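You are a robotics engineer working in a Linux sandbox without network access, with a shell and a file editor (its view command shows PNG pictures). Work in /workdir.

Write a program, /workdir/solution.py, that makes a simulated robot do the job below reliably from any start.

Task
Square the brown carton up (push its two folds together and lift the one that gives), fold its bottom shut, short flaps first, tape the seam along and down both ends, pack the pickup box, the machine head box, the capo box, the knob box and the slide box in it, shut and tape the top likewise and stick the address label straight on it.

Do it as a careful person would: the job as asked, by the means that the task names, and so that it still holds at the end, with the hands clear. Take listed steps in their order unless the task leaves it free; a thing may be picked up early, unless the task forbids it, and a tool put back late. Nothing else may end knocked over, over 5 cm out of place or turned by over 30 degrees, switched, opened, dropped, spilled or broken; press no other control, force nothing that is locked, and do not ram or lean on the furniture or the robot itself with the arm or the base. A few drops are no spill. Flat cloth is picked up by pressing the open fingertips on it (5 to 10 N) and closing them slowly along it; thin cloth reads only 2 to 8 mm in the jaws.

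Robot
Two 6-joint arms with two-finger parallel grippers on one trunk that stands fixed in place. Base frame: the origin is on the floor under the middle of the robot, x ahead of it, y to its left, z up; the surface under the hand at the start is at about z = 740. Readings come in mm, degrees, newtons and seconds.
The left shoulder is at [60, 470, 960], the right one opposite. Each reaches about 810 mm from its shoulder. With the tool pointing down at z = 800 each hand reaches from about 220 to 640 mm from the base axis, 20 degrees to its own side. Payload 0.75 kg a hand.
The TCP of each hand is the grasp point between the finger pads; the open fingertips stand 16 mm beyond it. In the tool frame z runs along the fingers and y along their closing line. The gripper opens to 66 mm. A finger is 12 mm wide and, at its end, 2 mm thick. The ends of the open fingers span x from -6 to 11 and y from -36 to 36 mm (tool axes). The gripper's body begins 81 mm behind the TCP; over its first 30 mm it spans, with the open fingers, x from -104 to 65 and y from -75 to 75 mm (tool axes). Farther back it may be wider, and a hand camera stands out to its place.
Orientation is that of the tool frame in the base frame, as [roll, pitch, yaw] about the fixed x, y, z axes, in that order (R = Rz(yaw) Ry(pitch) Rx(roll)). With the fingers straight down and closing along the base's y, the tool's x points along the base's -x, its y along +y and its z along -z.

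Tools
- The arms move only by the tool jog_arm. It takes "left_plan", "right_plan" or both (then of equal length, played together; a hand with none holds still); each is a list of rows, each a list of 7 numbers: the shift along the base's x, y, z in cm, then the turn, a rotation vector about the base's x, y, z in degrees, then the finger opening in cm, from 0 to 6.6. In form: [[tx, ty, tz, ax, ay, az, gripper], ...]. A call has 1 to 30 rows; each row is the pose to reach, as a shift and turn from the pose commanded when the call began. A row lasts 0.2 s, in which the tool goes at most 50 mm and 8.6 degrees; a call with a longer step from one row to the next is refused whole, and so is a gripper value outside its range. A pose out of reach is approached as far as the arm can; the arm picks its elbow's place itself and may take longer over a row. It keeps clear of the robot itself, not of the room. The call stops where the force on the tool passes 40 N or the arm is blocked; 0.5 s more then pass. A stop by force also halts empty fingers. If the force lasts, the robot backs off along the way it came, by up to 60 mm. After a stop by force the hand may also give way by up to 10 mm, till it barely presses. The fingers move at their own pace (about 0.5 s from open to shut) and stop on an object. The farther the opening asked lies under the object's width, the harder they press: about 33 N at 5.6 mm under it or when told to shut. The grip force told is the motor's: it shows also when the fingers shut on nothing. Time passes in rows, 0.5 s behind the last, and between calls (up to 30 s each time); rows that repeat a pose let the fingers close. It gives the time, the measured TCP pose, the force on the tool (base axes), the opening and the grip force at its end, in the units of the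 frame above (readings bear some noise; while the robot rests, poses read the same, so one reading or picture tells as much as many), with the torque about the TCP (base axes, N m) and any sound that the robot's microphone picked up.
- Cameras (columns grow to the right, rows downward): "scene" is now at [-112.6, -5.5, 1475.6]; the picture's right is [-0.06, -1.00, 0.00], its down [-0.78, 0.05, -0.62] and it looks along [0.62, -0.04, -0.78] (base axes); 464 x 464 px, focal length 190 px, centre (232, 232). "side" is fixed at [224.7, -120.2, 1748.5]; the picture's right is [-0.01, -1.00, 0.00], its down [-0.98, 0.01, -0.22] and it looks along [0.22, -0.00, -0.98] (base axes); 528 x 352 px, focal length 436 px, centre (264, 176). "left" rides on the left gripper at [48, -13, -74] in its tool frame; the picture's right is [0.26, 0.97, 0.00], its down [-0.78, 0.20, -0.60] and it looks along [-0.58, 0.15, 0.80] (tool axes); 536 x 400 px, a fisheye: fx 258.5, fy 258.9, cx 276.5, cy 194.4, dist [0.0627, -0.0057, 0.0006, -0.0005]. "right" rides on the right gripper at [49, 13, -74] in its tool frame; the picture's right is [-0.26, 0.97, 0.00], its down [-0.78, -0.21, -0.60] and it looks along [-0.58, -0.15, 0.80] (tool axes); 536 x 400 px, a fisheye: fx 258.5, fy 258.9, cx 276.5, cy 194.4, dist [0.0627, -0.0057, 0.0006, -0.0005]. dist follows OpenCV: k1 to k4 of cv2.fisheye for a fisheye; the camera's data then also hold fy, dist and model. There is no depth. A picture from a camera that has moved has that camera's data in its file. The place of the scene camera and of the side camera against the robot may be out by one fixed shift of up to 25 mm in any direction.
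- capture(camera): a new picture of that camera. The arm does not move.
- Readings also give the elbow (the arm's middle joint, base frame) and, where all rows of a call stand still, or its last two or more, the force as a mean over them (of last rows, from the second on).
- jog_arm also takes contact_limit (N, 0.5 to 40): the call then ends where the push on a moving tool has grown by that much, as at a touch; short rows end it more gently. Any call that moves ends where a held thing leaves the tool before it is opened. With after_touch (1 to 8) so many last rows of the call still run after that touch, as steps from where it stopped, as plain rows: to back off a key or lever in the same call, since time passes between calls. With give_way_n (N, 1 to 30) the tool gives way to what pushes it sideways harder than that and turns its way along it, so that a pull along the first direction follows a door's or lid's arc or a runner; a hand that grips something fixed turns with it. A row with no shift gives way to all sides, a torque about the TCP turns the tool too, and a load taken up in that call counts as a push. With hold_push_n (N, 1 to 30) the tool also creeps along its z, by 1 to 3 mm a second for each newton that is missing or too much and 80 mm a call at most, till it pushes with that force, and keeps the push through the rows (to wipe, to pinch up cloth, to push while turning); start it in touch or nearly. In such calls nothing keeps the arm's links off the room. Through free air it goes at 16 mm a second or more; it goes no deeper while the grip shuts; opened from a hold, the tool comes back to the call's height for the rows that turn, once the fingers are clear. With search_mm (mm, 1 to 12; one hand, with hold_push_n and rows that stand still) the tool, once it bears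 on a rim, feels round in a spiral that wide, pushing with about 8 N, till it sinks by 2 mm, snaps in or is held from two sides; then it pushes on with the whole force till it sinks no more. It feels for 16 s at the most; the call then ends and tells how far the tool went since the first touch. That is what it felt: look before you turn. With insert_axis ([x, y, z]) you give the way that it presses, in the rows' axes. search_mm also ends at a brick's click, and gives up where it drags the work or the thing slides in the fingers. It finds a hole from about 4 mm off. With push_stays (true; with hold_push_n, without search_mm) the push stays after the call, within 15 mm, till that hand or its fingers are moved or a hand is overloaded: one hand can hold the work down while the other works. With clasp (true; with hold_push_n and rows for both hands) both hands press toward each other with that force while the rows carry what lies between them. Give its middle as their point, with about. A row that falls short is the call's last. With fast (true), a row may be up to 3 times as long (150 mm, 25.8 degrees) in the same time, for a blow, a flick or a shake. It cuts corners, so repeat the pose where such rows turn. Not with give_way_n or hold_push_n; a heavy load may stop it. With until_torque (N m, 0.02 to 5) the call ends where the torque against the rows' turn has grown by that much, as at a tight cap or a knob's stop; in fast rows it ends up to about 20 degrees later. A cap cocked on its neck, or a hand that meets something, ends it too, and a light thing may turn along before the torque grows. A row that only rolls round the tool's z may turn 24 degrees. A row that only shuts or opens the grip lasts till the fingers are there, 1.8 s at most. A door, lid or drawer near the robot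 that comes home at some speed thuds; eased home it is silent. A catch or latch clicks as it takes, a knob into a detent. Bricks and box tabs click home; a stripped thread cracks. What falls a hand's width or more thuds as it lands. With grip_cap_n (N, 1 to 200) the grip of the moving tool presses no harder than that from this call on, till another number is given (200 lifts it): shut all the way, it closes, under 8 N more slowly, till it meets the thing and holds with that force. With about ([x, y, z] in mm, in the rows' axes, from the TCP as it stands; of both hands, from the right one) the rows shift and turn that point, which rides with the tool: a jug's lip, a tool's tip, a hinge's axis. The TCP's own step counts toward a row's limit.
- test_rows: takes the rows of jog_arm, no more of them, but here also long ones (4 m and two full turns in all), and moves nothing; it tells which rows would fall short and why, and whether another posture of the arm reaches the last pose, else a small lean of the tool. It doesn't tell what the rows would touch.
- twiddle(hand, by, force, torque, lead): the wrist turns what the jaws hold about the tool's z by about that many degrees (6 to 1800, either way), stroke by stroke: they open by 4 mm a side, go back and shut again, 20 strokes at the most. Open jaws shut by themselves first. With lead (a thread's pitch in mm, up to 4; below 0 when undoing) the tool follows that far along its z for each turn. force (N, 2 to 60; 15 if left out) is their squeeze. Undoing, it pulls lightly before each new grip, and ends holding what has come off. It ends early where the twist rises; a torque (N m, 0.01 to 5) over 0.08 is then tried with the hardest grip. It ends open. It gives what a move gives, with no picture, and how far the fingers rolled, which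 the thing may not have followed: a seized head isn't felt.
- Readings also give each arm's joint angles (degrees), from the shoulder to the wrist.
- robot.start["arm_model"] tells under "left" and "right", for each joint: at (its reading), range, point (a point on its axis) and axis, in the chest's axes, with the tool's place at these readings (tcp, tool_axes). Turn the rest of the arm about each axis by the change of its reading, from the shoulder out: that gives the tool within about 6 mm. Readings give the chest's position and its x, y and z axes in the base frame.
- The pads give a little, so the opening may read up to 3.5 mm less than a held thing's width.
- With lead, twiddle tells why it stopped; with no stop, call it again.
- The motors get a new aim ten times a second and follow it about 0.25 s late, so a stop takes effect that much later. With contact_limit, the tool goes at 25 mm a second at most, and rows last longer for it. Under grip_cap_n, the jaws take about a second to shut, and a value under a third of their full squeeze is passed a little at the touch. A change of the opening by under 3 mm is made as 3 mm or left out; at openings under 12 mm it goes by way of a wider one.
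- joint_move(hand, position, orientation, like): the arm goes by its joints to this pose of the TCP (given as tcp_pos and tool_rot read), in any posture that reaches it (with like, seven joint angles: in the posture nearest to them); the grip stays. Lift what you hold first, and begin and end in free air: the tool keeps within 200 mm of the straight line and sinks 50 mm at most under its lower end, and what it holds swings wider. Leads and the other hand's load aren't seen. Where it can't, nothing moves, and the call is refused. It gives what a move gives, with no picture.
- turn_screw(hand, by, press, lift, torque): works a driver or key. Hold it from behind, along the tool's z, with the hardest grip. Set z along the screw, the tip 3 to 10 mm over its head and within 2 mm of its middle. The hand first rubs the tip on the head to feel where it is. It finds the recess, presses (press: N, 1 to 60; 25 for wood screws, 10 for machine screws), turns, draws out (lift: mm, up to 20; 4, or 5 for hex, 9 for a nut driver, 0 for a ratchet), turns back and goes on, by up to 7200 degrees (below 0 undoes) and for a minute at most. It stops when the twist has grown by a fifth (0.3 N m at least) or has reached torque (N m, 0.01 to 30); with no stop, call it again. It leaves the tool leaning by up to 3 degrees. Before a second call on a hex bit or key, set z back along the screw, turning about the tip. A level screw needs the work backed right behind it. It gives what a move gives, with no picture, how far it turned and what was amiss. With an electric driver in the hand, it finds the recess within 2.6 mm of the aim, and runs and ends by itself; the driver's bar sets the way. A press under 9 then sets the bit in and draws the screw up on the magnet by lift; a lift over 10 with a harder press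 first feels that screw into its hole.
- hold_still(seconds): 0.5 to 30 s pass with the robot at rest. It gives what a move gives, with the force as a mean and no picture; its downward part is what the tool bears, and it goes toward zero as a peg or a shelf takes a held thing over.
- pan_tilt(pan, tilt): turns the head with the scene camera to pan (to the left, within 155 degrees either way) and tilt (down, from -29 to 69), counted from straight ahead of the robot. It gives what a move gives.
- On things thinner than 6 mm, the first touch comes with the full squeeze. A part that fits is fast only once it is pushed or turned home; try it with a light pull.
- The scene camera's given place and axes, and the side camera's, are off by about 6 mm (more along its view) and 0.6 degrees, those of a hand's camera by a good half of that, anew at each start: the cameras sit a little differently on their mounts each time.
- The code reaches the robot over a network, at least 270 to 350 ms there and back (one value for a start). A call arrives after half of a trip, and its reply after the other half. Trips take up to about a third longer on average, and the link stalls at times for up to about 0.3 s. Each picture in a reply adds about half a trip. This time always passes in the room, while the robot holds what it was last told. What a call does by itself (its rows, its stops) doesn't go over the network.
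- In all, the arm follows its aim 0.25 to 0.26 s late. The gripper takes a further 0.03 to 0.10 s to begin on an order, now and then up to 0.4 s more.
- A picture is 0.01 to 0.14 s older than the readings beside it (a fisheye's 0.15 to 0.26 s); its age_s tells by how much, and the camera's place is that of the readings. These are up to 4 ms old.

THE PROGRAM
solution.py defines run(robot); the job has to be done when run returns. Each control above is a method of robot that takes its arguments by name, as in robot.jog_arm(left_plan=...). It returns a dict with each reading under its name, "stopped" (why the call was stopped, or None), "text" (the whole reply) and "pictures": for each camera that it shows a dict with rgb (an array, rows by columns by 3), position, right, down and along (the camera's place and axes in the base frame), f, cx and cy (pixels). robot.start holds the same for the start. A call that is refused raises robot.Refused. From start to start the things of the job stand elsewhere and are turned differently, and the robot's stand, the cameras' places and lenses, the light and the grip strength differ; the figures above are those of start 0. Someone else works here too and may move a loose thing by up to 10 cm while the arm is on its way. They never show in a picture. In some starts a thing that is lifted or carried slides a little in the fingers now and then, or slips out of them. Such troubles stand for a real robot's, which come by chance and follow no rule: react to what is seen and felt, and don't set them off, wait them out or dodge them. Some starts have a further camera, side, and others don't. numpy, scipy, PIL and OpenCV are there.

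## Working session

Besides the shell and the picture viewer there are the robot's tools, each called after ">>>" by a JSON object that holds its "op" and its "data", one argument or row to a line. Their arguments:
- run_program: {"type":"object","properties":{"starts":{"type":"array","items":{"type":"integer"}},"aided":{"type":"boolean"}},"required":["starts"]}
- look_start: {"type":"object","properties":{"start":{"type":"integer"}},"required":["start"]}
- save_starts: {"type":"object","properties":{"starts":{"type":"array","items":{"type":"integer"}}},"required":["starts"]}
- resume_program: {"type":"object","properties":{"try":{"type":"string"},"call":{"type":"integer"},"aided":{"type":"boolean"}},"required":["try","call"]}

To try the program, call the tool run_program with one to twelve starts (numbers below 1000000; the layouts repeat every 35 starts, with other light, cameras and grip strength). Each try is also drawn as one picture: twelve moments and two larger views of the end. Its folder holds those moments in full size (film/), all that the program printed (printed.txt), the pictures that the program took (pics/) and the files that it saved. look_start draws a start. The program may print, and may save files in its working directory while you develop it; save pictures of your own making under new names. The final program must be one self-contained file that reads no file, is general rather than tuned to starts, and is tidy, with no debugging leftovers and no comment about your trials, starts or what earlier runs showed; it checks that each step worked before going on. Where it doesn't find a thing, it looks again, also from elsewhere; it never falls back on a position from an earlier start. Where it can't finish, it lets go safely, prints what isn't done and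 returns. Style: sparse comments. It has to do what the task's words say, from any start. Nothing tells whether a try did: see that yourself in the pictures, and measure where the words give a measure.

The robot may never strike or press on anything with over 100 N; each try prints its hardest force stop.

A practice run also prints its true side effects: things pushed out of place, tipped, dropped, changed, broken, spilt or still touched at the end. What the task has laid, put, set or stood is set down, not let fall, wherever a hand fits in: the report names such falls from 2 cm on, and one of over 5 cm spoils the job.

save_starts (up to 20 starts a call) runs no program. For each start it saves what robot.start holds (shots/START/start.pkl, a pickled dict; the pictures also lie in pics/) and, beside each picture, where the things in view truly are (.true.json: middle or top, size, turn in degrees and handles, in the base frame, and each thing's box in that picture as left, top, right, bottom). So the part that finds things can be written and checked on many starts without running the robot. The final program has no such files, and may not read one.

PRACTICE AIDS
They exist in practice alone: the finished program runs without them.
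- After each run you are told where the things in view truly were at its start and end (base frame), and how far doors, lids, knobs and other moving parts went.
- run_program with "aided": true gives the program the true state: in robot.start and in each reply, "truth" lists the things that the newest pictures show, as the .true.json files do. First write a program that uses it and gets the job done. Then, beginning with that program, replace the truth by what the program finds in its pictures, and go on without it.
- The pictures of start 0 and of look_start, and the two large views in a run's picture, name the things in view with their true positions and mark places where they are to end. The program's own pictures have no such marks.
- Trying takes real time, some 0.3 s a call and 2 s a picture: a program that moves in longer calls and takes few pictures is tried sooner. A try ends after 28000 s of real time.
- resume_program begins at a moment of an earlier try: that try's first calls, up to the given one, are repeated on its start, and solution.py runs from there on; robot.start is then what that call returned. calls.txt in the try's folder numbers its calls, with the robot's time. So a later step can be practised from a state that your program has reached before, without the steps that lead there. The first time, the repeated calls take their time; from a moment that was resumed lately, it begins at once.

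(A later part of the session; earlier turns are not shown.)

```bash
cd /workdir/dev; cat eyes.py
```

```text
# ---------------------------------------------------------------- finding the things

CARTON_VOTES, FINGER_VOTES = votes([BROWN], (BARE, PALE)), votes([DARK, HIDDEN], range(DARK))
LABEL_VOTES, GUN_VOTES = votes([PALE], (BARE, DARK, BROWN, ORANGE)), votes([RED, ORANGE])
BOX_KINDS = dict(zip(BOXES, (DARK, RED, BLUE, YELLOW, GREEN)))
# The looks of things: their parts as (faces, votes).
FLAT = [(Carton(Pose((-WIDE, 0, 0)), skew=2).skin(), CARTON_VOTES)]
GUN = [(np.vstack([drum(ROLL, 53.6, 49), cuboid((129, 20, 30)) + V(-90, -18, -1)]), GUN_VOTES)]
HELD_GUN = [(np.vstack([GUN[0][0], place(107, -13, 0, -61.3) @ cuboid((106, 1, 48)), drum(ROLLER, 11, 48)]),
             votes([RED, ORANGE, BROWN], (BARE, PALE)))]
STICKER = [(cuboid(LABEL)[:1], LABEL_VOTES)]
DISPENSER = STICKER + [(cuboid(FEEDER) + V(26, 0, -FEEDER[2] / 2), votes([DARK]))]
FINGERTIP = np.array([(-1.5, 0, 16), (8.7, 0.2, 16), (14.8, 15.5, -16), (-12.2, 2.7, -16)])
GRID = np.dstack(np.meshgrid(np.arange(150.0, 900, 5), np.arange(-950.0, 700, 5), [0.0], indexing="ij"))
CAMERAS = ("scene", "side", "left", "right")
# How far the cameras' mounts, and the arms' joints and feet, may be off.
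ERRORS = np.r_[[12, 12, 12, .5, .5, .5] * 2, [1.5, 1.5, 1.5, .25, .25, .25] * 2, [.8, .8, .8, 2.5, 2.5, 2.5, 4, 4, 4] * 2]


def slid(pose, x):
    return pose @ place(x[0], x[1], 0, x[2])


def posed(pose, parts):
    return [(pose @ faces, vote) for faces, vote in parts]


def box_looks(name, size, behind=(BARE,)):
    return [(cuboid(size), votes([BOX_KINDS[name]], behind))]


def both_fingers(points, opening):
    return np.array([(points + EY * opening / 2) * V(1, side, 1) for side in (1, -1)])


def cells(points):
    return (points[..., 1::-1] - GRID[0, 0, 1::-1]) / 5


def charted(chart, points):
    return sample(chart.astype(np.uint8), cells(points)) > 0


def patch(points):
    """The convex part of the map that some points span."""
    return cv2.fillPoly(np.zeros(GRID.shape[:2], np.uint8), [cv2.convexHull(np.round(cells(points)).astype(np.int32))], 1) > 0


def tally(views, vote, z):
    """A map of the table: the mean vote of the views on each point at a height."""
    total, count = 0.0, 0.5
    for view in views:
        kind = sample(view.kind + 1, view.project(GRID + EZ * z))
        total = total + np.r_[0, vote][kind]
        count = count + ((kind > 0) & (kind != HIDDEN + 1))
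    return total / count


def empty(views, points):
    """Which points some view looks through to the bare table."""
    bare = lambda view: cv2.erode((view.kind == BARE).astype(np.uint8), np.ones((3, 3)))
    return sum(sample(bare(view), view.project(points)) for view in views) > len(views) // 12


def peaks(chart, size, among):
    """The places on a map that stand out as blobs of a size, the clearest first."""
    chart = ndimage.gaussian_filter(chart, size / 25) - ndimage.gaussian_filter(np.maximum(chart, 0), size / 7)
    tops = among & (chart == ndimage.maximum_filter(chart, int(size / 8)))
    return GRID[tops][np.argsort(-chart[tops])]


class Match:
    """Where a thing was found, and how much of its outline the pictures bear out and belie."""

    def __init__(self, thing, met, missed):
        self.thing, self.met, self.missed = thing, met, missed
        self.score, self.share = met - missed, met / (met + missed + 1)


def best(matches):
    return max(matches, key=lambda match: match.score, default=Match(None, 0, 0))


def locate(parts, guesses, views, reaches=(16, 9, 5, 3, 3)):
    """The best match of a thing that rests on something, from some first guesses."""
    def match(guess, reaches):
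        x, met, missed = fit(lambda x: posed(slid(guess, x), parts), V(25, 25, 15), views, reaches)
        return Match(slid(guess, x), met, missed)
    if len(guesses) > 1:
        cover = lambda guess: sum(view.cover(*part) for view in views for part in posed(guess, parts))
        guesses = sorted(guesses, key=cover, reverse=True)[:max(2, len(guesses) // 3)]
        guesses = [best(match(guess, reaches[:-1]) for guess in guesses).thing]
    return match(guesses[0], reaches)


def in_hand(parts, tool, hold, views, spread):
    """How a held thing has settled between the fingers: the tool in its frame."""
    moved = lambda x: hold @ Pose(x[:3], turn(x[3:])).inv()
    x, met, missed = fit(lambda x: posed(tool @ moved(x).inv(), parts), spread, views, (16, 12, 9, 5, 3, 3))
    return Match(moved(x), met, missed)


def printed(box, size, views):
    """Whether a box's top shows white print on black, as no shadow does."""
    top = box @ (np.array([list(product(np.linspace(-0.4, 0.4, 20), np.linspace(-0.4, 0.4, 10), [0.5]))]) * size)
    shares = (np.bincount(sample(view.kind + 1, view.project(top))[0], minlength=11)[1:] / 200 for view in views)
    return any(share[PALE] > 0.08 and share[DARK:].sum() > 0.3 and share[PALE:].sum() > 0.85 for share in shares)


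def varied(carton, x):
    return Carton(slid(carton.frame, x), carton.standing, np.clip(carton.skew + x[3], 1, 130), carton.flaps + x[4:], carton.floored)


def leeway(carton):
    """How far the carton's place, skew and flaps may differ from what is expected."""
    return V(20, 20, 8, 1e-3 if carton.floored else 5, *[12 if carton.skew > 60 else 1e-3] * 4)


def match_carton(carton, views):
    x, met, missed = fit(lambda x: [(varied(carton, x).skin(), CARTON_VOTES)], leeway(carton), views, (16, 10, 6, 4, 3, 3))
    return Match(varied(carton, x), met, missed)


def brown_covered(carton, views):
    skin = carton.skin()
    return sum(view.cover(skin, CARTON_VOTES) / (np.count_nonzero(view.kind == BROWN) + 3000) for view in views)


def grope_for_carton(carton, views):
    """A first guess at a carton that is far from what was expected."""
    merit = lambda x: brown_covered(varied(carton, x), views) - np.abs(x).sum() / 5000
    x, steps = np.zeros(8), np.diag([30, 30, 8, 12, 15, 15, 15, 15])
    for span in (4, 4, 3, 2):
        for k in range(8):
            if leeway(varied(carton, x))[k] > 1:
                tries = [x + steps[k] * n for n in range(-2 * span, 2 * span + 1) if k > 2 or abs(n) <= span]
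                x = max((y for y in tries if np.all(np.abs(carton.flaps + y[4:] - 30) < 75)), key=merit, default=x)
        steps = steps * 0.7
    return varied(carton, x)


class Eyes:
    def __init__(self, rig):
        self.rig, self.room, self.arms = rig, rig.room, {arm.name: arm for arm in rig.arms}
        pictures = rig.robot.start["pictures"]
        self.tints = {name: table_tint(picture["rgb"]) for name, picture in pictures.items()}
        self.fixed = [name for name in CAMERAS[:2] if name in pictures]
        self.lens = {name: arm.raw.inv() @ V(*pictures[name]["position"]) for name, arm in self.arms.items()}
        self.mounts, self.errors = {name: Pose() for name in CAMERAS}, np.zeros(len(ERRORS))
        self.nominal = dict(self.mounts)
        self.boxes, self.sizes, self.ways = {}, dict(BOXES), {}
        self.carton = self.last_seen = self.label = self.gun = self.top = self.free = None
        self.aside = np.zeros(3)

    # -- cameras

    def see(self, *names):
        views = []
        for name in names or (*self.fixed, *self.arms):
            view = View(name, self.rig.robot.capture(camera=name)["pictures"][name], self.tints[name])
            fingers, arm = (), self.arms.get(name)
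            if arm:
                view.q, view.opening, view.tool = arm.q_now, arm.width, arm.raw
                fingers = arm.now @ both_fingers(FINGER, arm.width)
            self.seat(view)
            view.hide(np.vstack([other.balls(other.q_now)[:11 if other is arm else None] for other in self.rig.arms]), fingers)
            if self.top is not None:
                self.hide_floor(view)
            views.append(view)
        return views

    def hide_floor(self, view):
        ground = view.ground()
        view.kind[(view.kind == BROWN) & (ground[..., 0] < 420) & ~charted(self.top, ground)] = HIDDEN

    def seat(self, view):
        view.pose = view.given @ self.mounts[view.name]
        if view.name in self.arms:
            arm = self.arms[view.name]
            view.pose = arm.true(view.q) @ arm.fk(view.q).inv() @ view.pose

    def facing(self, arm, eye, target, roll):
        """The tool pose that puts a hand's camera at a point, with the target clear of the fingers."""
        sight = Pose(self.lens[arm.name], axes(V(-0.3, 0.08 * arm.side, 0.95), x=EX))
        return Pose(eye, axes(target - eye, x=-EZ) @ Rz(roll)) @ sight.inv()

    def aim(self, arm, target, eyes):
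        rolls = (0, 30, -30, 60, -60, 90, -90, 135, -135, 180)
        self.rig.begin(arm, [[[self.facing(arm, eye, target, roll)]] for eye in eyes for roll in rolls], 66)

    def stand_back(self, *arms):
        for arm in arms or self.rig.arms:
            eye = (V(340, 240, 1090) if arm.side > 0 else V(330, -560, 1130)) + self.aside
            if np.linalg.norm(arm.aim @ self.lens[arm.name] - eye) > 45 or arm.grip < 66:
                self.aim(arm, WORK.p + EZ * 90, [eye, eye + V(-30, 30 * arm.side, 20)])

    def lost(self, name):
        """The next look will be from elsewhere."""
        self.aside = Rz(self.rig.dice.uniform(0, 360)) @ V(70, 0, 0)
        return Mishap(f"the {name} isn't to be seen")

    # -- the survey

    def survey(self):
        """Find the things, the errors of the arms and cameras, and the free room."""
        self.room.update(low=(Pose((500, 0, 760)), (600, 2000, 200)), tall=(Pose((850, 0, 870)), (440, 2000, 280)))
        self.stand_back()
        for _ in range(3):
            views = self.see()
            self.find_table(views[:len(self.fixed)])
            flat = best(self.search(FLAT, TABLE, 260, views[:len(self.fixed)], range(-120, 60, 30), reaches=(12, 8, 5, 3))).thing
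            for arm in self.rig.arms:
                far = V(470, 170, TABLE) if arm.side > 0 else V(520, -560, TABLE)
                near, between, last = (flat.p + (far - flat.p) * share for share in (0.1, 0.5, 0.9))
                views += self.tour(arm, [near, between if arm.side > 0 else (flat.p + V(450, 100, TABLE)) / 2, last])
                self.stand_back(arm)
            if self.take_stock(views, flat):
                del self.room["low"], self.room["tall"]
                return
        raise Trouble("not all things of the job are to be seen")

    def tour(self, arm, targets):
        """Pictures from a hand in many postures."""
        low, high = (V(200, -40, 990), V(500, 380, 1130)) if arm.side > 0 else (V(200, -620, 990), V(520, -60, 1130))
        other, dice, views = self.rig.other(arm), self.rig.dice, []
        for _ in range(400):
            eye, target = dice.uniform(low, high), targets[len(views) % len(targets)]
            if len(views) < 9 and np.linalg.norm(eye - target) < 480:
                pose = self.facing(arm, eye, target, 100 * len(views) + dice.uniform(-40, 40))
                cost, _, path = self.rig.choose(arm, [[[pose]]], (), other.balls(other.q))
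                if cost < 8:
                    self.rig.travel(arm, path[0], 66)
                    views += self.see(arm.name)
        return views

    def find_table(self, views):
        bare = ndimage.binary_opening(tally(views, votes([BARE], ()), TABLE) > 0.3, iterations=2)
        patches = ndimage.label(bare)[0]
        large = bare & (np.bincount(patches.ravel())[patches] > 300)
        if not large.any():
            raise Trouble("the table isn't to be seen")
        self.top = patch(GRID[large])

    def search(self, parts, z, size, views, yaws, anchor=np.zeros(3), among=True, count=1, reaches=(16, 9, 5, 3, 3)):
        """Matches of a thing all over the table. Its first part has a blob of some size at the anchor."""
        spots = peaks(tally(views, parts[0][1], z + anchor[2]), size, self.top & among)[:count]
        return [locate(parts, [place(*spot[:2], z, yaw) @ Pose(-anchor * V(1, 1, 0)) for yaw in yaws], views, reaches) for spot in spots]

    def find_mount(self, views):
        """Where a hand's camera sits against its fingertips."""
        views = [copy(view) for view in views]

        def model(x):
            for view in views:
                view.pose = view.tool.inv() @ view.given @ Pose(x[:3], turn(x[3:]))
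            return [(both_fingers(FINGERTIP, views[0].opening), FINGER_VOTES)]
        x = fit(model, V(5, 5, 5, .15, .15, .15), views, (9, 5, 3, 2, 1))[0]
        return Pose(x[:3], turn(x[3:]))

    def calibrate(self, views, things, reaches):
        """Fit the errors of the cameras and arms together with the places of some things, each a (pose, parts)."""
        def model(x):
            for name, k in zip(CAMERAS, range(0, 24, 6)):
                self.mounts[name] = self.nominal[name] @ Pose(x[k:k + 3], turn(x[k + 3:k + 6]))
            for arm, k in zip(self.rig.arms, (24, 33)):
                arm.offset, arm.shift = x[k:k + 6], x[k + 6:k + 9]
            for view in views:
                self.seat(view)
            return sum((posed(slid(pose, x[42 + 3 * k:]), parts) for k, (pose, parts) in enumerate(things)), [])
        x, met, missed = fit(model, np.r_[ERRORS, [20, 20, 5] * len(things)], views, reaches,
                             np.r_[self.errors, [0, 0, 0] * len(things)])
        self.errors = x[:42]
        return Match([slid(thing[0], x[42 + 3 * k:]) for k, thing in enumerate(things)], met, missed)

    def take_stock(self, views, flat):
        for name in self.arms:
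            self.nominal[name] = self.find_mount([view for view in views if view.name == name][::2])
        for attempt in range(6):
            self.errors = ERRORS * self.rig.dice.normal(size=len(ERRORS)) * min(attempt, 0.8)
            match = self.calibrate(views, [(flat, FLAT)], (70, 50, 35, 20, 12, 8, 4))
            if match.share > 0.87:
                break
        else:
            return False
        flat, = match.thing
        self.find_table(views)
        self.carton = self.last_seen = Carton(flat @ Pose((-WIDE, 0, 0)), skew=2)
        self.expect()
        found = [self.search_gun(views), self.search_label(views)]
        if min(match.share for match in found) < 0.5:
            return False
        self.put_gun(found[0].thing)
        self.put_label(found[1].thing)
        found += [self.search_box(name, BOXES[name], views) for name in BOXES]
        if min(match.share for match in found) < 0.5:
            return False
        looks = [FLAT, GUN, STICKER] + [box_looks(name, size) for name, size in BOXES.items()]
        whole = self.calibrate(views, list(zip([flat] + [match.thing for match in found], looks)), (10, 5, 3, 3))
        flat, gun, label, *boxes = whole.thing
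        self.expect(frame=flat @ Pose((-WIDE, 0, 0)))
        self.put_gun(gun)
        self.put_label(label)
        for name, box in zip(BOXES, boxes):
            self.put_box(name, box)
        log('stock', round(whole.share, 2), [(round(m.met), round(m.missed)) for m in found])
        if whole.share > 0.75:
            self.map_clutter(views)
        return whole.share > 0.75

    def map_clutter(self, views):
        """All that isn't seen to be empty, and is none of the job's things, is to be kept off."""
        top = ndimage.binary_erosion(self.top, iterations=3)
        self.free = top & (empty(views, GRID + EZ * TABLE) | self.under(("carton", "gun", "feeder", *BOXES), 24))
        solid, points = ndimage.binary_opening(top & ~self.free)[::2, ::2], [np.zeros((1, 3))]
        for height in range(5, 280, 10):
            level = GRID[::2, ::2] + EZ * (TABLE + height)
            solid = solid & ~empty(views, level)
            points.append(level[ndimage.binary_opening(solid, np.ones((2, 2)))])
        self.room.clutter = cKDTree(np.vstack(points))
        self.free |= ~top & np.roll(self.free, -5, axis=0)

    def under(self, names, margin):
        """The part of the map that some of the room's blocks stand on."""
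        return np.any([np.all(np.abs(pose.inv() @ GRID)[..., :2] < np.divide(size, 2)[:2] + margin, axis=2)
                       for name, (pose, size) in self.room.items() if name.startswith(names)], axis=0)

    def besides(self, *names):
        region = ndimage.binary_erosion(self.top, iterations=3) if self.free is None else ndimage.binary_dilation(self.free, iterations=4)
        return region & ~self.under(names, 5)

    # -- the gun and the label

    def put_gun(self, gun):
        self.gun = gun
        self.room.update({"gun": (gun @ Pose(ROLL), (108, 108, 58)), "gun handle": (gun @ Pose((0, -35, 0)), (310, 58, 40))})

    def search_gun(self, views):
        return best(self.search(GUN, TABLE + 29, 110, views, range(0, 360, 30), ROLL + EZ * 20, self.besides("feeder"), 3))

    def look_at_gun(self):
        views = self.see(*self.fixed, "right")
        match = locate(GUN, [self.gun], views)
        if match.share < 0.7:
            match = best([match, self.search_gun(views)])
        check('gun', match)
        if match.share < 0.55:
            raise self.lost("tape gun")
        self.put_gun(match.thing)
        return self.gun

    def gun_in_hand(self, arm, hold, views=None):
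        views = views or self.see()
        slipped = lambda angle: in_hand(HELD_GUN, arm.now, hold @ Pose(R=Ry(angle)), views, V(6, 2, 6, 2.5, 8, 2.5))
        match = slipped(0)
        if match.share < 0.6:
            match = best([match, *map(slipped, (-20, 20, -40, 40, -60, 60))])
        check('gun', Match(arm.now @ match.thing.inv(), match.met, match.missed), hold.gap(match.thing))
        return match.thing if match.share > 0.5 else hold

    def put_label(self, label):
        self.label = label
        self.room["feeder"] = (label @ Pose((14, 0, -37)), (142, 120, 76))

    def search_label(self, views):
        match = best(self.search(DISPENSER, TABLE + FEEDER[2], 90, views, range(-90, 91, 30), among=self.besides("gun"), count=6))
        return locate(STICKER, [match.thing], views, (5, 3, 3)) if match.thing else match

    def look_at_label(self):
        views = self.see()
        match = locate(STICKER, [self.label], views)
        if match.share < 0.6:
            match = best([match, self.search_label(views)])
        check('label', match)
        if match.share < 0.5:
            raise self.lost("label")
        self.put_label(match.thing)
        return self.label

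    def label_on_feeder(self):
        match = locate(STICKER, [self.label], self.see(), (5, 3, 3))
        check('label', match, 0)
        return match.share > 0.6 and match.met > 15

    def label_on_carton(self, spot):
        match = locate(STICKER, [spot], self.see())
        check('label', match, (spot.inv() @ match.thing).p, (spot.inv() @ match.thing).yaw)
        return match.share > 0.5

    # -- the boxes

    def put_box(self, name, box):
        self.boxes[name] = place(*box.p[:2], TABLE + self.sizes[name][2] / 2, box.yaw)
        self.room[name] = (self.boxes[name], self.sizes[name])

    def search_box(self, name, size, views, among=True):
        dark = BOX_KINDS[name] == DARK
        among = among & self.besides("feeder", "gun", *(other for other in self.boxes if dark and other != name))
        matches = self.search(box_looks(name, size), TABLE + size[2] / 2, BOXES[name][0], views, range(0, 180, 30),
                              EZ * size[2] / 4, among, 20 if dark else 3)
        return best(match for match in matches if not dark or printed(match.thing, size, views) or match.share > 0.9)

    def find_box(self, name, views, reach=0, least=4):
        """Whether a box is where it was, or else within some reach of that place on any of its sides."""
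        size, last = self.sizes[name], self.boxes[name]
        match = locate(box_looks(name, size), [last], views)
        if BOX_KINDS[name] == DARK and printed(match.thing, size, views):
            # Its outline doesn't show against other dark things.
            match = Match(match.thing, match.met, match.missed / 4)
        doubtful = match.missed > 0.4 * match.met + 3
        among = (np.linalg.norm((GRID - last.p)[..., :2], axis=2) < reach) & (GRID[..., 0] < 800)
        for order in ([0, 1, 2], [0, 2, 1], [1, 2, 0]) if doubtful and reach else ():
            other = self.search_box(name, BOXES[name][order], views, among)
            if other.share > 0.6 and other.score > max(least, 1.15 * match.score):
                match, size = other, BOXES[name][order]
        check(name, match, size)
        if doubtful and not reach:
            return False
        if match.share > 0.55 and match.met > 4:
            self.sizes[name] = size
            self.put_box(name, match.thing)
        return match.share > 0.55 or match.missed < 3

    def look_at_boxes(self, views=None):
        views = views or self.see()
        for name in [name for name in reversed(BOXES) if name in self.boxes and not self.find_box(name, views)]:
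            views = self.hunt(name)
            if not any(self.find_box(name, views, reach) for reach in (160, np.inf)):
                raise self.lost(name)

    def hunt(self, name):
        """Pictures from both sides of the place where a box was."""
        target, views = self.boxes[name].p, []
        self.stand_back()
        for arm in self.rig.arms:
            eyes = [target + unit(arm.shoulder - target) * V(far, far, 0) + self.aside + EZ * 330 for far in (100, 180, 260, 340)]
            with suppress(Mishap):
                self.aim(arm, target, eyes)
                views += self.see(arm.name)
            self.stand_back(arm)
        return views + self.see()

    def look_at_box(self, name, arm):
        return self.boxes[name] if self.find_box(name, self.see(*self.fixed, arm.name), 160, 18) else None

    def box_in_hand(self, name, arm, hold):
        match = in_hand(box_looks(name, self.sizes[name], (BARE, BROWN)), arm.now, hold, self.see(*self.fixed, arm.name),
                        V(8, 1, 8, 1.5, 8, 1.5))
        check(name, Match(arm.now @ match.thing.inv(), match.met, match.missed), hold.gap(match.thing))
        return match.thing if match.share > 0.7 and match.met > 12 else hold

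    # -- the carton

    def expect(self, **state):
        self.carton = self.carton.but(**state)
        self.ways[self.carton.standing] = self.carton
        self.room["carton"] = self.carton.block()

    def search_carton(self, way, views):
        """A first guess at the carton anywhere on the table, lying or standing in some way."""
        spot = peaks(tally(views, CARTON_VOTES, TABLE + 80), 240, self.top)[0]
        frame = way.frame + (spot - way.block()[0].p) * V(1, 1, 0)
        return max((way.but(frame=frame.turned(EZ * yaw, spot)) for yaw in range(-90, 91, 15)),
                   key=lambda guess: brown_covered(guess, views))

    def look_at_carton(self, views=None):
        views = views or self.see()
        match = match_carton(self.carton, views)
        for k, guess in enumerate((self.carton, self.last_seen, *self.ways.values())):
            if match.share < (0.9 if k < 2 else 0.78):
                other = match_carton(grope_for_carton(guess if k < 2 else self.search_carton(guess, views), views), views)
                gain = brown_covered(other.thing, views) - brown_covered(match.thing, views)
                log('    alt', k, round(gain, 3), round(other.share, 2), round(match.share, 2))
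                match = other if gain > 0.015 and other.share > match.share - 0.03 else match
        check('carton', match, views)
        if match.share < 0.6:
            raise self.lost("carton")
        self.carton = self.last_seen = match.thing
        self.expect()
        return self.carton

    def seam_taped(self):
        """Whether the flaps lie shut with tape along the seam, and whether tape shows on both end walls."""
        views = self.see()
        carton = self.look_at_carton(views)
        strips = [(EZ, [(x + dx, y, 2) for dx in range(-20, 21, 5) for y in (-10, 10)]) for x in (-95, -45, 0, 45, 95)]
        strips += [(EX * end, [(end * (LONG + 2), y, z) for y in range(-12, 13, 4) for z in (-15, -20, -25)]) for end in (1, -1)]

        def contrast(view, points):
            """How much more orange a strip is than the card on both sides of it."""
            colour = sample(view.colour, view.project(carton.frame @ (points + EY * V(0, -50, 50)[:, None, None]))) + 1e-3
            strip, *sides = np.median(np.log(colour[..., 0] / colour[..., 2]), axis=1)
            return strip - max(sides)
        shown = [max((contrast(view, points) for view in views if unit(carton.frame.inv() @ view.pose.p - points[0]) @ normal > 0.15),
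                     default=0) for normal, points in strips]
        log('TAPE', [round(float(s), 2) for s in shown], carton.flaps)
        return carton.flaps[2:].min() > 68 and min(shown[:5]) > 0.22, min(shown[5:]) > 0.09
```

```bash
cd /workdir/dev; cat core.py
```

```text
import re
from contextlib import suppress
from copy import copy
from itertools import islice, product

import cv2
import numpy as np
from scipy import ndimage
from scipy.spatial import cKDTree
from scipy.spatial.transform import Rotation


class Trouble(Exception):
    """A step failed in a way that the program can't mend."""


class Mishap(Trouble):
    """A move ended early; the step may be tried again."""


class Awkward(Mishap):
    """An arm can't work where a thing now is."""


# ---------------------------------------------------------------- geometry

def V(*a):
    return np.array(a, float)


EX, EY, EZ = np.eye(3)
TABLE = 740.0


def unit(v):
    v = np.asarray(v, float)
    return v / np.linalg.norm(v)


def sind(a):
    return np.sin(np.radians(a))


def cosd(a):
    return np.cos(np.radians(a))


def wrap(a, period=360.0):
    return (a + period / 2) % period - period / 2


def heading(v):
    return np.degrees(np.arctan2(v[1], v[0]))


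def Rx(a):
    c, s = cosd(a), sind(a)
    return np.array([[1, 0, 0], [0, c, -s], [0, s, c]])


def Ry(a):
    c, s = cosd(a), sind(a)
    return np.array([[c, 0, s], [0, 1, 0], [-s, 0, c]])


def Rz(a):
    c, s = cosd(a), sind(a)
    return np.array([[c, -s, 0], [s, c, 0], [0, 0, 1]])


def turn(v):
    return cv2.Rodrigues(np.radians(np.asarray(v, float)))[0]


def turn_of(R):
    return Rotation.from_matrix(R).as_rotvec(degrees=True)


def axes(z, x=None, y=None):
    z = unit(z)
    x = unit(np.cross(y, z)) if x is None else unit(x - z * np.dot(x, z))
    return np.stack([x, np.cross(z, x), z], 1)


class Pose:
    def __init__(self, p=(0, 0, 0), R=np.eye(3)):
        self.p, self.R = np.array(p, float), np.array(R, float)

    def __matmul__(self, other):
        if isinstance(other, Pose):
            return Pose(self.p + self.R @ other.p, self.R @ other.R)
        return np.asarray(other, float) @ self.R.T + self.p

    def __add__(self, shift):
        return Pose(self.p + shift, self.R)

    def __sub__(self, shift):
        return Pose(self.p - shift, self.R)

    @property
    def yaw(self):
        return heading(self.R[:, 0])

    def inv(self):
        return Pose(-self.R.T @ self.p, self.R.T)

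    def toward(self, other, t):
        return Pose(self.p + (other.p - self.p) * t, turn(turn_of(other.R @ self.R.T) * t) @ self.R)

    def gap(self, other):
        return np.linalg.norm(other.p - self.p), np.linalg.norm(turn_of(other.R @ self.R.T))

    def turned(self, by, about):
        R = turn(by)
        return Pose(about + R @ (self.p - about), R @ self.R)


def place(x, y, z, yaw):
    return Pose((x, y, z), Rz(yaw))


def pointing(head, lean, roll=0.0):
    """Tool axes: fingers leaning from straight down toward a heading, rolled about themselves."""
    return Rz(head) @ Ry(180 - lean) @ Rz(roll)


def tip(point, R):
    """The tool pose that has the middle of the fingertips at a point."""
    return Pose(point - R[:, 2] * 16, R)


def finger(point, R, side, opening=66.0):
    """The tool pose that has one fingertip, the one toward a side, at a point."""
    return tip(point - R[:, 1] * np.sign(R[:, 1] @ side) * (opening / 2 + 1), R)


def resting(point, R, opening):
    """The tool pose that has the fingertips' lowest edge level with a point and their foremost edge over it."""
    corners = np.array([[x, y * (opening / 2 + 2), 16] for x in (-6, 6) for y in (-1, 1)]) @ R.T
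    ahead, low = unit(R[:, 2] * V(1, 1, 0)), corners[:, 2].min()
    return Pose(point - EZ * low - ahead * (corners[corners[:, 2] < low + 12] @ ahead).max(), R)


# ---------------------------------------------------------------- arms

UPPER, FORE, HAND, CRANK = 305.85, 300.0, 199.8, 11.23
Q_LOW, Q_HIGH = V(-173, -102, 26, -172, -102, -171), V(173, 71, 175, 172, 123, 171)
SAG = V(0, 0.567, 0.245, 2.19, 1.02, 3.0)
STICTION = V(0.19, 0.45, 0.32, 0.15, 0.26, 0.3)
HAND_BALLS = np.array([[0, 0, -160, 42], [0, 0, -120, 42], [0, 50, -96, 34], [0, -50, -96, 34], [-83, 0, -125, 34],
                       [-45, 0, -110, 26], [52, 0, -76, 22], [0, 0, -55, 34], [0, 0, -22, 18], [2, 0, 6, 10]], float)


def clearance(a, b):
    return (np.linalg.norm(a[:, None, :3] - b[None, :, :3], axis=2) - a[:, None, 3] - b[None, :, 3]).min()


def finger_balls(tool, opening):
    points = [(0, side * (opening / 2 + out), z) for side in (1, -1) for out, z in ((2, 10), (7, -8), (10, -28), (15, -52))]
    return np.column_stack([tool @ np.array(points), [5, 9, 13, 17] * 2])


def dense(poses, step=25.0, swing=6.0):
    out = poses[:1]
    for a, b in zip(poses, poses[1:]):
        count = max(1, int(np.ceil(max(np.divide(a.gap(b), (step, swing))))))
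        out += [a.toward(b, (i + 1) / count) for i in range(count)]
    return out


def dots(points):
    """Points as balls without size."""
    return np.column_stack([points, np.zeros(len(points))])


def gauge(blocks):
    """For blocks given as (pose, size): a function that tells how far each of some balls is from the nearest."""
    p, R, half = (np.array(a) for a in zip(*((pose.p, pose.R, np.divide(size, 2)) for pose, size in blocks)))

    def gaps(balls):
        d = np.abs((balls[None, :, :3] - p[:, None]) @ R) - half[:, None]
        return (np.linalg.norm(np.maximum(d, 0), axis=2) + np.minimum(d.max(2), 0)).min(0) - balls[:, 3]
    return gaps


class Room(dict):
    """What the arms must keep off: named blocks, and points that fill all else that stands on the table."""

    def __init__(self):
        super().__init__(table=(Pose((500, 0, TABLE - 100)), (1400, 3000, 200)),
                         stand=(Pose((-130, 0, 730)), (600, 1400, 200)), mast=(Pose((-130, 0, 1200)), (120, 120, 800)))
        self.clutter = cKDTree(np.zeros((1, 3)))

    def gauge(self, ignore=()):
        gaps = gauge([block for name, block in self.items() if not name.startswith(ignore)])
        return lambda balls: np.minimum(gaps(balls), self.clutter.query(balls[:, :3], distance_upper_bound=100)[0] - balls[:, 3])


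class Arm:
    def __init__(self, name, start):
        self.name = name
        self.side = 1.0 if name == "left" else -1.0
        self.shoulder = V(60, 470 * self.side, 960)
        self.offset, self.shift = np.zeros(6), np.zeros(3)
        self.way, self.trim = np.zeros(6), np.zeros(6)
        self.astray = False
        self.bear()
        self.read(start)
        self.grip = 0.0 if start[name + '_grip_force'] > 5 else min(self.width, 66.0)
        self.q = self.q_now
        self.sent = self.fk(self.q + self.lead(self.q, self.way))

    def read(self, reply):
        self.q_now = np.array(reply[self.name + "_joint angles"], float)[[0, 1, 3, 4, 5, 6]]
        self.raw = Pose(reply[self.name + "_tcp_pos"],
                        Rotation.from_euler("xyz", reply[self.name + "_tool_rot"], degrees=True).as_matrix())
        self.force = np.array(reply[self.name + "_contact_force"], float)
        self.moment = np.array(reply[self.name + "_moment"], float)
        self.width = reply[self.name + "_gripper_width"]

    def bear(self, load=0.0, cargo=np.zeros((0, 4))):
        """What the hand carries: its mass in kg, and its shape as balls in the tool's frame."""
        self.load, self.cargo = load, cargo

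    @property
    def now(self):
        return self.true(self.q_now) @ self.fk(self.q_now).inv() @ self.raw

    @property
    def aim(self):
        return self.true(self.q)

    def true(self, q):
        return self.fk(q + self.offset) + self.shift

    def chain(self, q):
        s = -self.side
        A = Rz(s * q[0])
        elbow = self.shoulder + A @ Ry(q[1] + CRANK) @ EZ * UPPER
        B = A @ Ry(q[1] + q[2] - 90)
        wrist = elbow + B[:, 0] * FORE
        C = B @ Rx(s * q[3])
        D = C @ Ry(q[4]) @ Rx(s * q[5])
        spin = np.array([s * EZ, A[:, 1], A[:, 1], s * B[:, 0], C[:, 1], s * D[:, 0]])
        return Pose(wrist + D[:, 0] * HAND, D @ Ry(90)), elbow, wrist, spin

    def fk(self, q):
        return self.chain(q)[0]

    def balls(self, q):
        """The arm as balls: rows of x, y, z, radius."""
        tool, elbow, wrist, _ = self.chain(q + self.offset)
        t, hand = np.arange(1, 7)[:, None] / 6, np.vstack([HAND_BALLS, self.cargo])
        points = np.vstack([self.shoulder + (elbow - self.shoulder) * t, elbow + (wrist - elbow) * t,
                            tool @ hand[:, :3]])
        return np.column_stack([points + self.shift, np.r_[[48] * 6, [40] * 6, hand[:, 3]]])

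    def elbow_room(self, balls):
        """How far the hand keeps off the arm's own foot and upper arm."""
        out = np.linalg.norm(balls[10:, :2] - self.shoulder[:2], axis=1) + np.maximum(balls[10:, 2] - 1020, 0) / 2
        return min((out - balls[10:, 3]).min() - 108, clearance(balls[12:], balls[:4]) + 20)

    def postures(self, pose):
        raw = pose - self.shift
        s = -self.side
        d = raw.p - raw.R[:, 2] * HAND - self.shoulder
        r, D = np.hypot(d[0], d[1]), np.linalg.norm(d)
        if D > UPPER + FORE - 1 or r < 60:
            return []
        a = np.degrees(np.arctan2(r, d[2]) - np.arccos((UPPER ** 2 + D * D - FORE ** 2) / (2 * UPPER * D)))
        f = np.degrees(np.arctan2(UPPER * cosd(a) - d[2], r - UPPER * sind(a)))
        M = (Rz(heading(d)) @ Ry(f)).T @ raw.R @ Ry(-90)
        found = []
        for k in (1, -1):
            q = V(s * heading(d), a - CRANK, f + 90 - a + CRANK,
                  s * np.degrees(np.arctan2(k * M[1, 0], -k * M[2, 0])),
                  k * np.degrees(np.arccos(np.clip(M[0, 0], -1, 1))),
                  s * np.degrees(np.arctan2(k * M[0, 1], k * M[0, 2]))) - self.offset
            if np.all(q >= Q_LOW) and np.all(q <= Q_HIGH):
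                found.append(q)
        return found

    def ik(self, pose, near):
        return min(self.postures(pose), key=lambda q: np.abs(q - near).max(), default=None)

    def lead(self, q, way):
        """What to add to the joint angles so that the soft, sticky joints come to rest at q."""
        tool, elbow, wrist, spin = self.chain(q)
        pivots = np.array([self.shoulder, self.shoulder, elbow, wrist, wrist, wrist])
        lever = lambda p: np.cross(spin, p - pivots)[:, 2] / 1000
        moment = (1 + self.load) * lever(tool.p) + 3.65 * lever(wrist) - 0.038 * np.cross(spin, tool.R[:, 0])[:, 2]
        moment[1] += 1.56 * lever(elbow)[1]
        sag = -moment * SAG
        return self.trim - sag + way * (STICTION + 0.56 * np.abs(sag))

    def follow(self, poses, start=None):
        """Joint angles along poses, or None where the arm can't follow them in one posture."""
        q, path = self.q if start is None else start, []
        for pose in poses:
            nxt = self.ik(pose, q)
            if nxt is None or np.abs(nxt - q).max() > 45:
                return None
            path.append(nxt)
            q = nxt
        return path


class Rig:
    def __init__(self, robot):
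        self.robot = robot
        self.left, self.right = Arm("left", robot.start), Arm("right", robot.start)
        self.arms = (self.left, self.right)
        self.reply = robot.start
        self.room, self.sounds = Room(), []
        self.dice = np.random.default_rng(0)

    def other(self, arm):
        return self.right if arm is self.left else self.left

    def take(self, reply):
        self.reply = reply
        self.sounds += [line for line in reply["text"].split("\n") if "heard" in line]
        for arm in self.arms:
            arm.read(reply)
        return reply

    def resync(self, arm):
        """After a stop, what the motors are told is known only roughly."""
        arm.q, arm.astray = arm.q_now, True
        arm.sent = arm.fk(arm.q + arm.lead(arm.q, arm.way))

    def by_joints(self, arm, q):
        """A short move in joint space, which also makes the command known again after a stop."""
        arm.trim, way = np.zeros(6), np.clip(arm.way + (q - arm.q) / 0.15, -1, 1)
        pose = arm.fk(q + arm.lead(q, way))
        try:
            self.take(self.robot.joint_move(
                hand=arm.name, position=pose.p.tolist(), like=np.insert(q, 2, 0).tolist(),
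                orientation=Rotation.from_matrix(pose.R).as_euler("xyz", degrees=True).tolist()))
        except self.robot.Refused:
            log('JOINT MOVE refused')
            return False
        arm.q, arm.way, arm.sent, arm.astray = q, way, pose, False
        return True

    def play(self, tracks, **options):
        """Run joint tracks {arm: [(q, grip)]} of one length. Tells why they stopped, if they did."""
        last, steps = {arm: (arm.q, arm.way, arm.sent, arm.grip) for arm in tracks}, []
        for goals in zip(*tracks.values()):
            step = {}
            for arm, (q, grip) in zip(tracks, goals):
                way = np.clip(last[arm][1] + (q - last[arm][0]) / 0.15, -1, 1)
                step[arm] = (q, way, arm.fk(q + arm.lead(q, way)), grip)
            parts = int(max(max(np.divide(last[arm][2].gap(step[arm][2]), (48, 8.3))) for arm in tracks)) + 1
            steps += [{arm: (q, way, last[arm][2].toward(pose, (i + 1) / parts), grip)
                       for arm, (q, way, pose, grip) in step.items()} for i in range(parts)]
            last = step
        for first in range(0, len(steps), 30):
            batch = steps[first:first + 30]
            plans = {arm.name + "_plan": [[*((pose.p - arm.sent.p) / 10).tolist(),
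                                           *turn_of(pose.R @ arm.sent.R.T).tolist(), float(grip) / 10]
                                          for _, _, pose, grip in (step[arm] for step in batch)] for arm in tracks}
            reply = self.take(self.robot.jog_arm(**plans, **options))
            stop = reply["stopped"]
            for arm in tracks:
                arm.q, arm.way, arm.sent, arm.grip = batch[-1][arm]
                if arm.name + " hand out of reach" in reply["text"]:
                    # One row that falls a little short does no harm.
                    arm.astray = True
                    if not re.search(arm.name + r" hand out of reach.*: row \d+ \(.*short by \d\.", reply["text"]):
                        stop = stop or "out of reach"
            if stop:
                for arm in self.arms if "force" in stop or "blocked" in stop else tracks:
                    self.resync(arm)
                log('STOP', stop, [l for l in reply['text'].split('\n') if 'reach' in l])
                row = re.search(r"row (\d+).*left the tool", stop)
                if row and not any(arm.load for arm in tracks):
                    rest = steps[first + int(row.group(1)):] or steps[-1:]
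                    return self.play({arm: [(step[arm][0], step[arm][3]) for step in rest] for arm in tracks}, **options)
                return stop
        return None

    def move(self, ways, step=25.0, swing=6.0, **options):
        """Straight moves through way points: {arm: [pose or (pose, grip)]}, the lists of one length."""
        ways = {arm: way if isinstance(way, list) else [way] for arm, way in ways.items()}
        at = {arm: (arm.aim, arm.grip) for arm in ways}
        poses, grips = {arm: [] for arm in ways}, {arm: [] for arm in ways}
        for k in range(len(next(iter(ways.values())))):
            goal = {arm: way[k] if isinstance(way[k], tuple) else (way[k], at[arm][1]) for arm, way in ways.items()}
            count = max(1, *(int(np.ceil(max(np.divide(at[arm][0].gap(goal[arm][0]), (step, swing))) - 1e-6))
                             for arm in ways))
            for arm in ways:
                poses[arm] += [at[arm][0].toward(goal[arm][0], (i + 1) / count) for i in range(count)]
                grips[arm] += [goal[arm][1]] * count
            at = goal
        tracks = {}
        for arm in ways:
            path = arm.follow(poses[arm])
            if path is None:
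                raise Mishap(f"the {arm.name} arm can't reach {np.round(poses[arm][-1].p)}")
            tracks[arm] = list(zip(path, grips[arm]))
        stop = self.play(tracks, **options)
        if stop:
            raise Mishap(stop)

    def rate(self, arm, poses, ignore=(), beside=None, lenient=False):
        """The best way for an arm along poses: (cost, joint path). The cost is infinite where there is none."""
        poses, gap, best = dense(poses), self.room.gauge(ignore), (np.inf, None)
        for first in arm.postures(poses[0]):
            path = arm.follow(poses, first)
            if path is None:
                continue
            Q = np.array(path)
            shapes = [arm.balls(q) for q in path[::2] + path[-1:]]
            balls = np.vstack(shapes)
            free = min(gap(balls).min(), np.inf if beside is None else clearance(balls, beside) + 10,
                       *map(arm.elbow_room, shapes))
            slack = min((Q - Q_LOW).min(), (Q_HIGH - Q).min())
            jerk = np.abs(np.diff(Q, axis=0)).max(initial=0)
            if free > (-12 if lenient else -4) and slack > (1.5 if lenient else 4) and jerk < (32 if lenient else 25):
                cost = (max(0, 20 - free, 26 - 3 * free) + max(0, 15 - slack, 51 - 10 * slack) + max(0, jerk - 10)
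                        + max(0, 20 - np.abs(Q[:, 4]).min()) / 2 + np.abs(first - arm.q).max() / 60)
                best = min(best, (cost, path), key=lambda b: b[0])
        return best

    def route(self, arm, goal, ignore=()):
        """Joint way points to a posture, clear of the room and the other arm."""
        gap, other = self.room.gauge(ignore), self.other(arm)
        beside = np.vstack([other.balls(other.q), finger_balls(other.aim, other.width)])

        def free(q):
            balls = arm.balls(q)
            return min(gap(balls).min(), clearance(np.vstack([balls, finger_balls(arm.true(q), arm.width)]), beside),
                       arm.elbow_room(balls))

        def legs(a, b):
            # The rolls can't be steered while the wrist is nearly straight.
            if a[4] * b[4] > 0 and (abs(a[3] - b[3]) < 6 or min(abs(a[4]), abs(b[4])) > 18):
                return [[b]]
            bent = lambda q, like: np.r_[q[:4], np.copysign(max(q[4] * np.sign(like[4]), 22), like[4]), q[5]]
            return [[bent(a, like), bent(b, like), b] for like in (a, b)]

        ends = [(q, free(q)) for q in (arm.q, goal)]

        def passable(a, b):
            for t in np.linspace(0, 1, int(np.abs((b - a) * V(1, 1, 1, 0.5, 0.5, 0.3)).max() / 2.5) + 2)[1:]:
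                q = a + (b - a) * t
                need = min(20, *(room - 3 + np.abs(q - end).max() / 2 for end, room in ends))
                if np.any(q < np.minimum(Q_LOW, arm.q)) or np.any(q > np.maximum(Q_HIGH, arm.q)) or free(q) < need:
                    return False
            return True

        def through(stops):
            way = [arm.q]
            for stop in stops:
                leg = next((leg for leg in legs(way[-1], stop) if all(map(passable, way[-1:] + leg, leg))), None)
                if leg is None:
                    return None
                way += leg
            return way[1:]

        raised = lambda q, by: q - V(0, by, 0, 0, 0, 0)
        tries = [[goal]] + [[raised(arm.q, a), raised(goal, b), goal]
                            for a, b in ((12, 12), (0, 25), (25, 0), (25, 25), (40, 40))]
        for k in range(300):
            if k >= len(tries):
                jolt = lambda: self.dice.normal(0, 1, 6) * V(20, 15, 20, 25, 30, 30)
                tries.append([raised(arm.q, 25) + jolt(), raised(goal, 25) + jolt(), goal])
            way = through(tries[k])
            if way:
                return way
        raise Mishap(f"the {arm.name} arm finds no free way")

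    def pass_through(self, arm, way, grip, **options):
        """Go by joint way points. Tells why the arm stopped, if it did."""
        track, at, arm.trim = [], arm.q, np.zeros(6)
        for q in way:
            if q[4] * at[4] < 0:
                stop, track = track and self.play({arm: track}, **options), []
                if stop:
                    return stop
                if self.by_joints(arm, q):
                    at = q
            probe = [arm.fk(at + (q - at) * t) for t in np.linspace(0, 1, 13)]
            steps = np.array([a.gap(b) for a, b in zip(probe, probe[1:])]).max(0) * 12
            count = int(np.ceil(max(steps[0] / 32, steps[1] / 6.5, np.abs(q - at).max() / 9) - 1e-3))
            track += [(at + (q - at) * (i + 1) / count, grip) for i in range(count)]
            at = q
        return self.play({arm: track or [(at, grip)]}, **options) if track or grip != arm.grip else None

    def travel(self, arm, goal, grip=None, ignore=(), **options):
        grip = arm.grip if grip is None else grip
        for _ in range(3):
            stop = self.pass_through(arm, self.route(arm, goal, ignore), grip, **options)
            if np.abs(arm.q_now - goal).max() < 12 and not stop:
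                if arm.astray or arm.now.gap(arm.aim)[0] > 10:
                    log('RESYNC', arm.name, arm.astray, arm.now.p - arm.aim.p)
                    self.by_joints(arm, goal)
                return
            log('TRAVEL MISS', arm.name, stop, arm.q_now, goal)
            if stop and "left the tool" in stop:
                raise Mishap(stop)
            if np.abs(arm.q_now - arm.q).max() > 12:
                self.resync(arm)
        raise Mishap(f"the {arm.name} arm doesn't get where it is sent")

    def choose(self, arm, plans, ignore=(), beside=None, lenient=False):
        """The best of some plans, each a list of legs of poses: (cost, plan, joint path)."""
        best = (np.inf, None, None)
        for k, plan in enumerate(plans):
            cost, path = self.rate(arm, sum(plan, []), ignore, beside, lenient)
            if cost + 0.1 * k < best[0]:
                best = (cost + 0.1 * k, plan, path)
            if best[0] < 2.5 + 0.1 * k:
                break
        return best

    def begin(self, arm, plans, grip=None, ignore=(), beside=None, **options):
        """Go to the start of the best of some plans, and give that plan."""
        other = self.other(arm)
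        beside = other.balls(other.q) if beside is None else beside
        _, plan, path = self.choose(arm, plans, ignore, beside, lenient=True)
        log('begin', __import__('sys')._getframe(1).f_code.co_name, arm.name, round(_, 1), plan and [i for i, p in enumerate(plans) if p is plan], len(plans), path and path[0])
        if plan is None:
            log('WHY', explain(self, arm, plans, ignore, beside))
            raise Awkward(f"the {arm.name} arm can't work at {np.round(plans[0][-1][-1].p)}")
        self.travel(arm, path[0], grip, **options)
        return plan

    def settle(self, *arms, within=1.5, tries=3):
        """Take out what is left between the aim and the reading. For free air only."""
        for _ in range(tries):
            off = [arm for arm in arms if arm.now.gap(arm.aim)[0] > within or arm.now.gap(arm.aim)[1] > 1.0]
            if not off:
                return
            for arm in off:
                miss = arm.q - arm.q_now
                miss[np.abs(miss) < 0.07] = 0
                arm.trim = np.clip(arm.trim + 0.8 * miss, -4, 4)
                arm.way = np.where(miss == 0, arm.way, np.sign(miss))
            self.play({arm: [(arm.q, arm.grip)] for arm in off})

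    def fingers(self, arm, grip, **options):
        arm.grip = grip
        self.take(self.robot.jog_arm(**{arm.name + "_plan": [[0, 0, 0, 0, 0, 0, grip / 10]]}, **options))
        return arm.width
```

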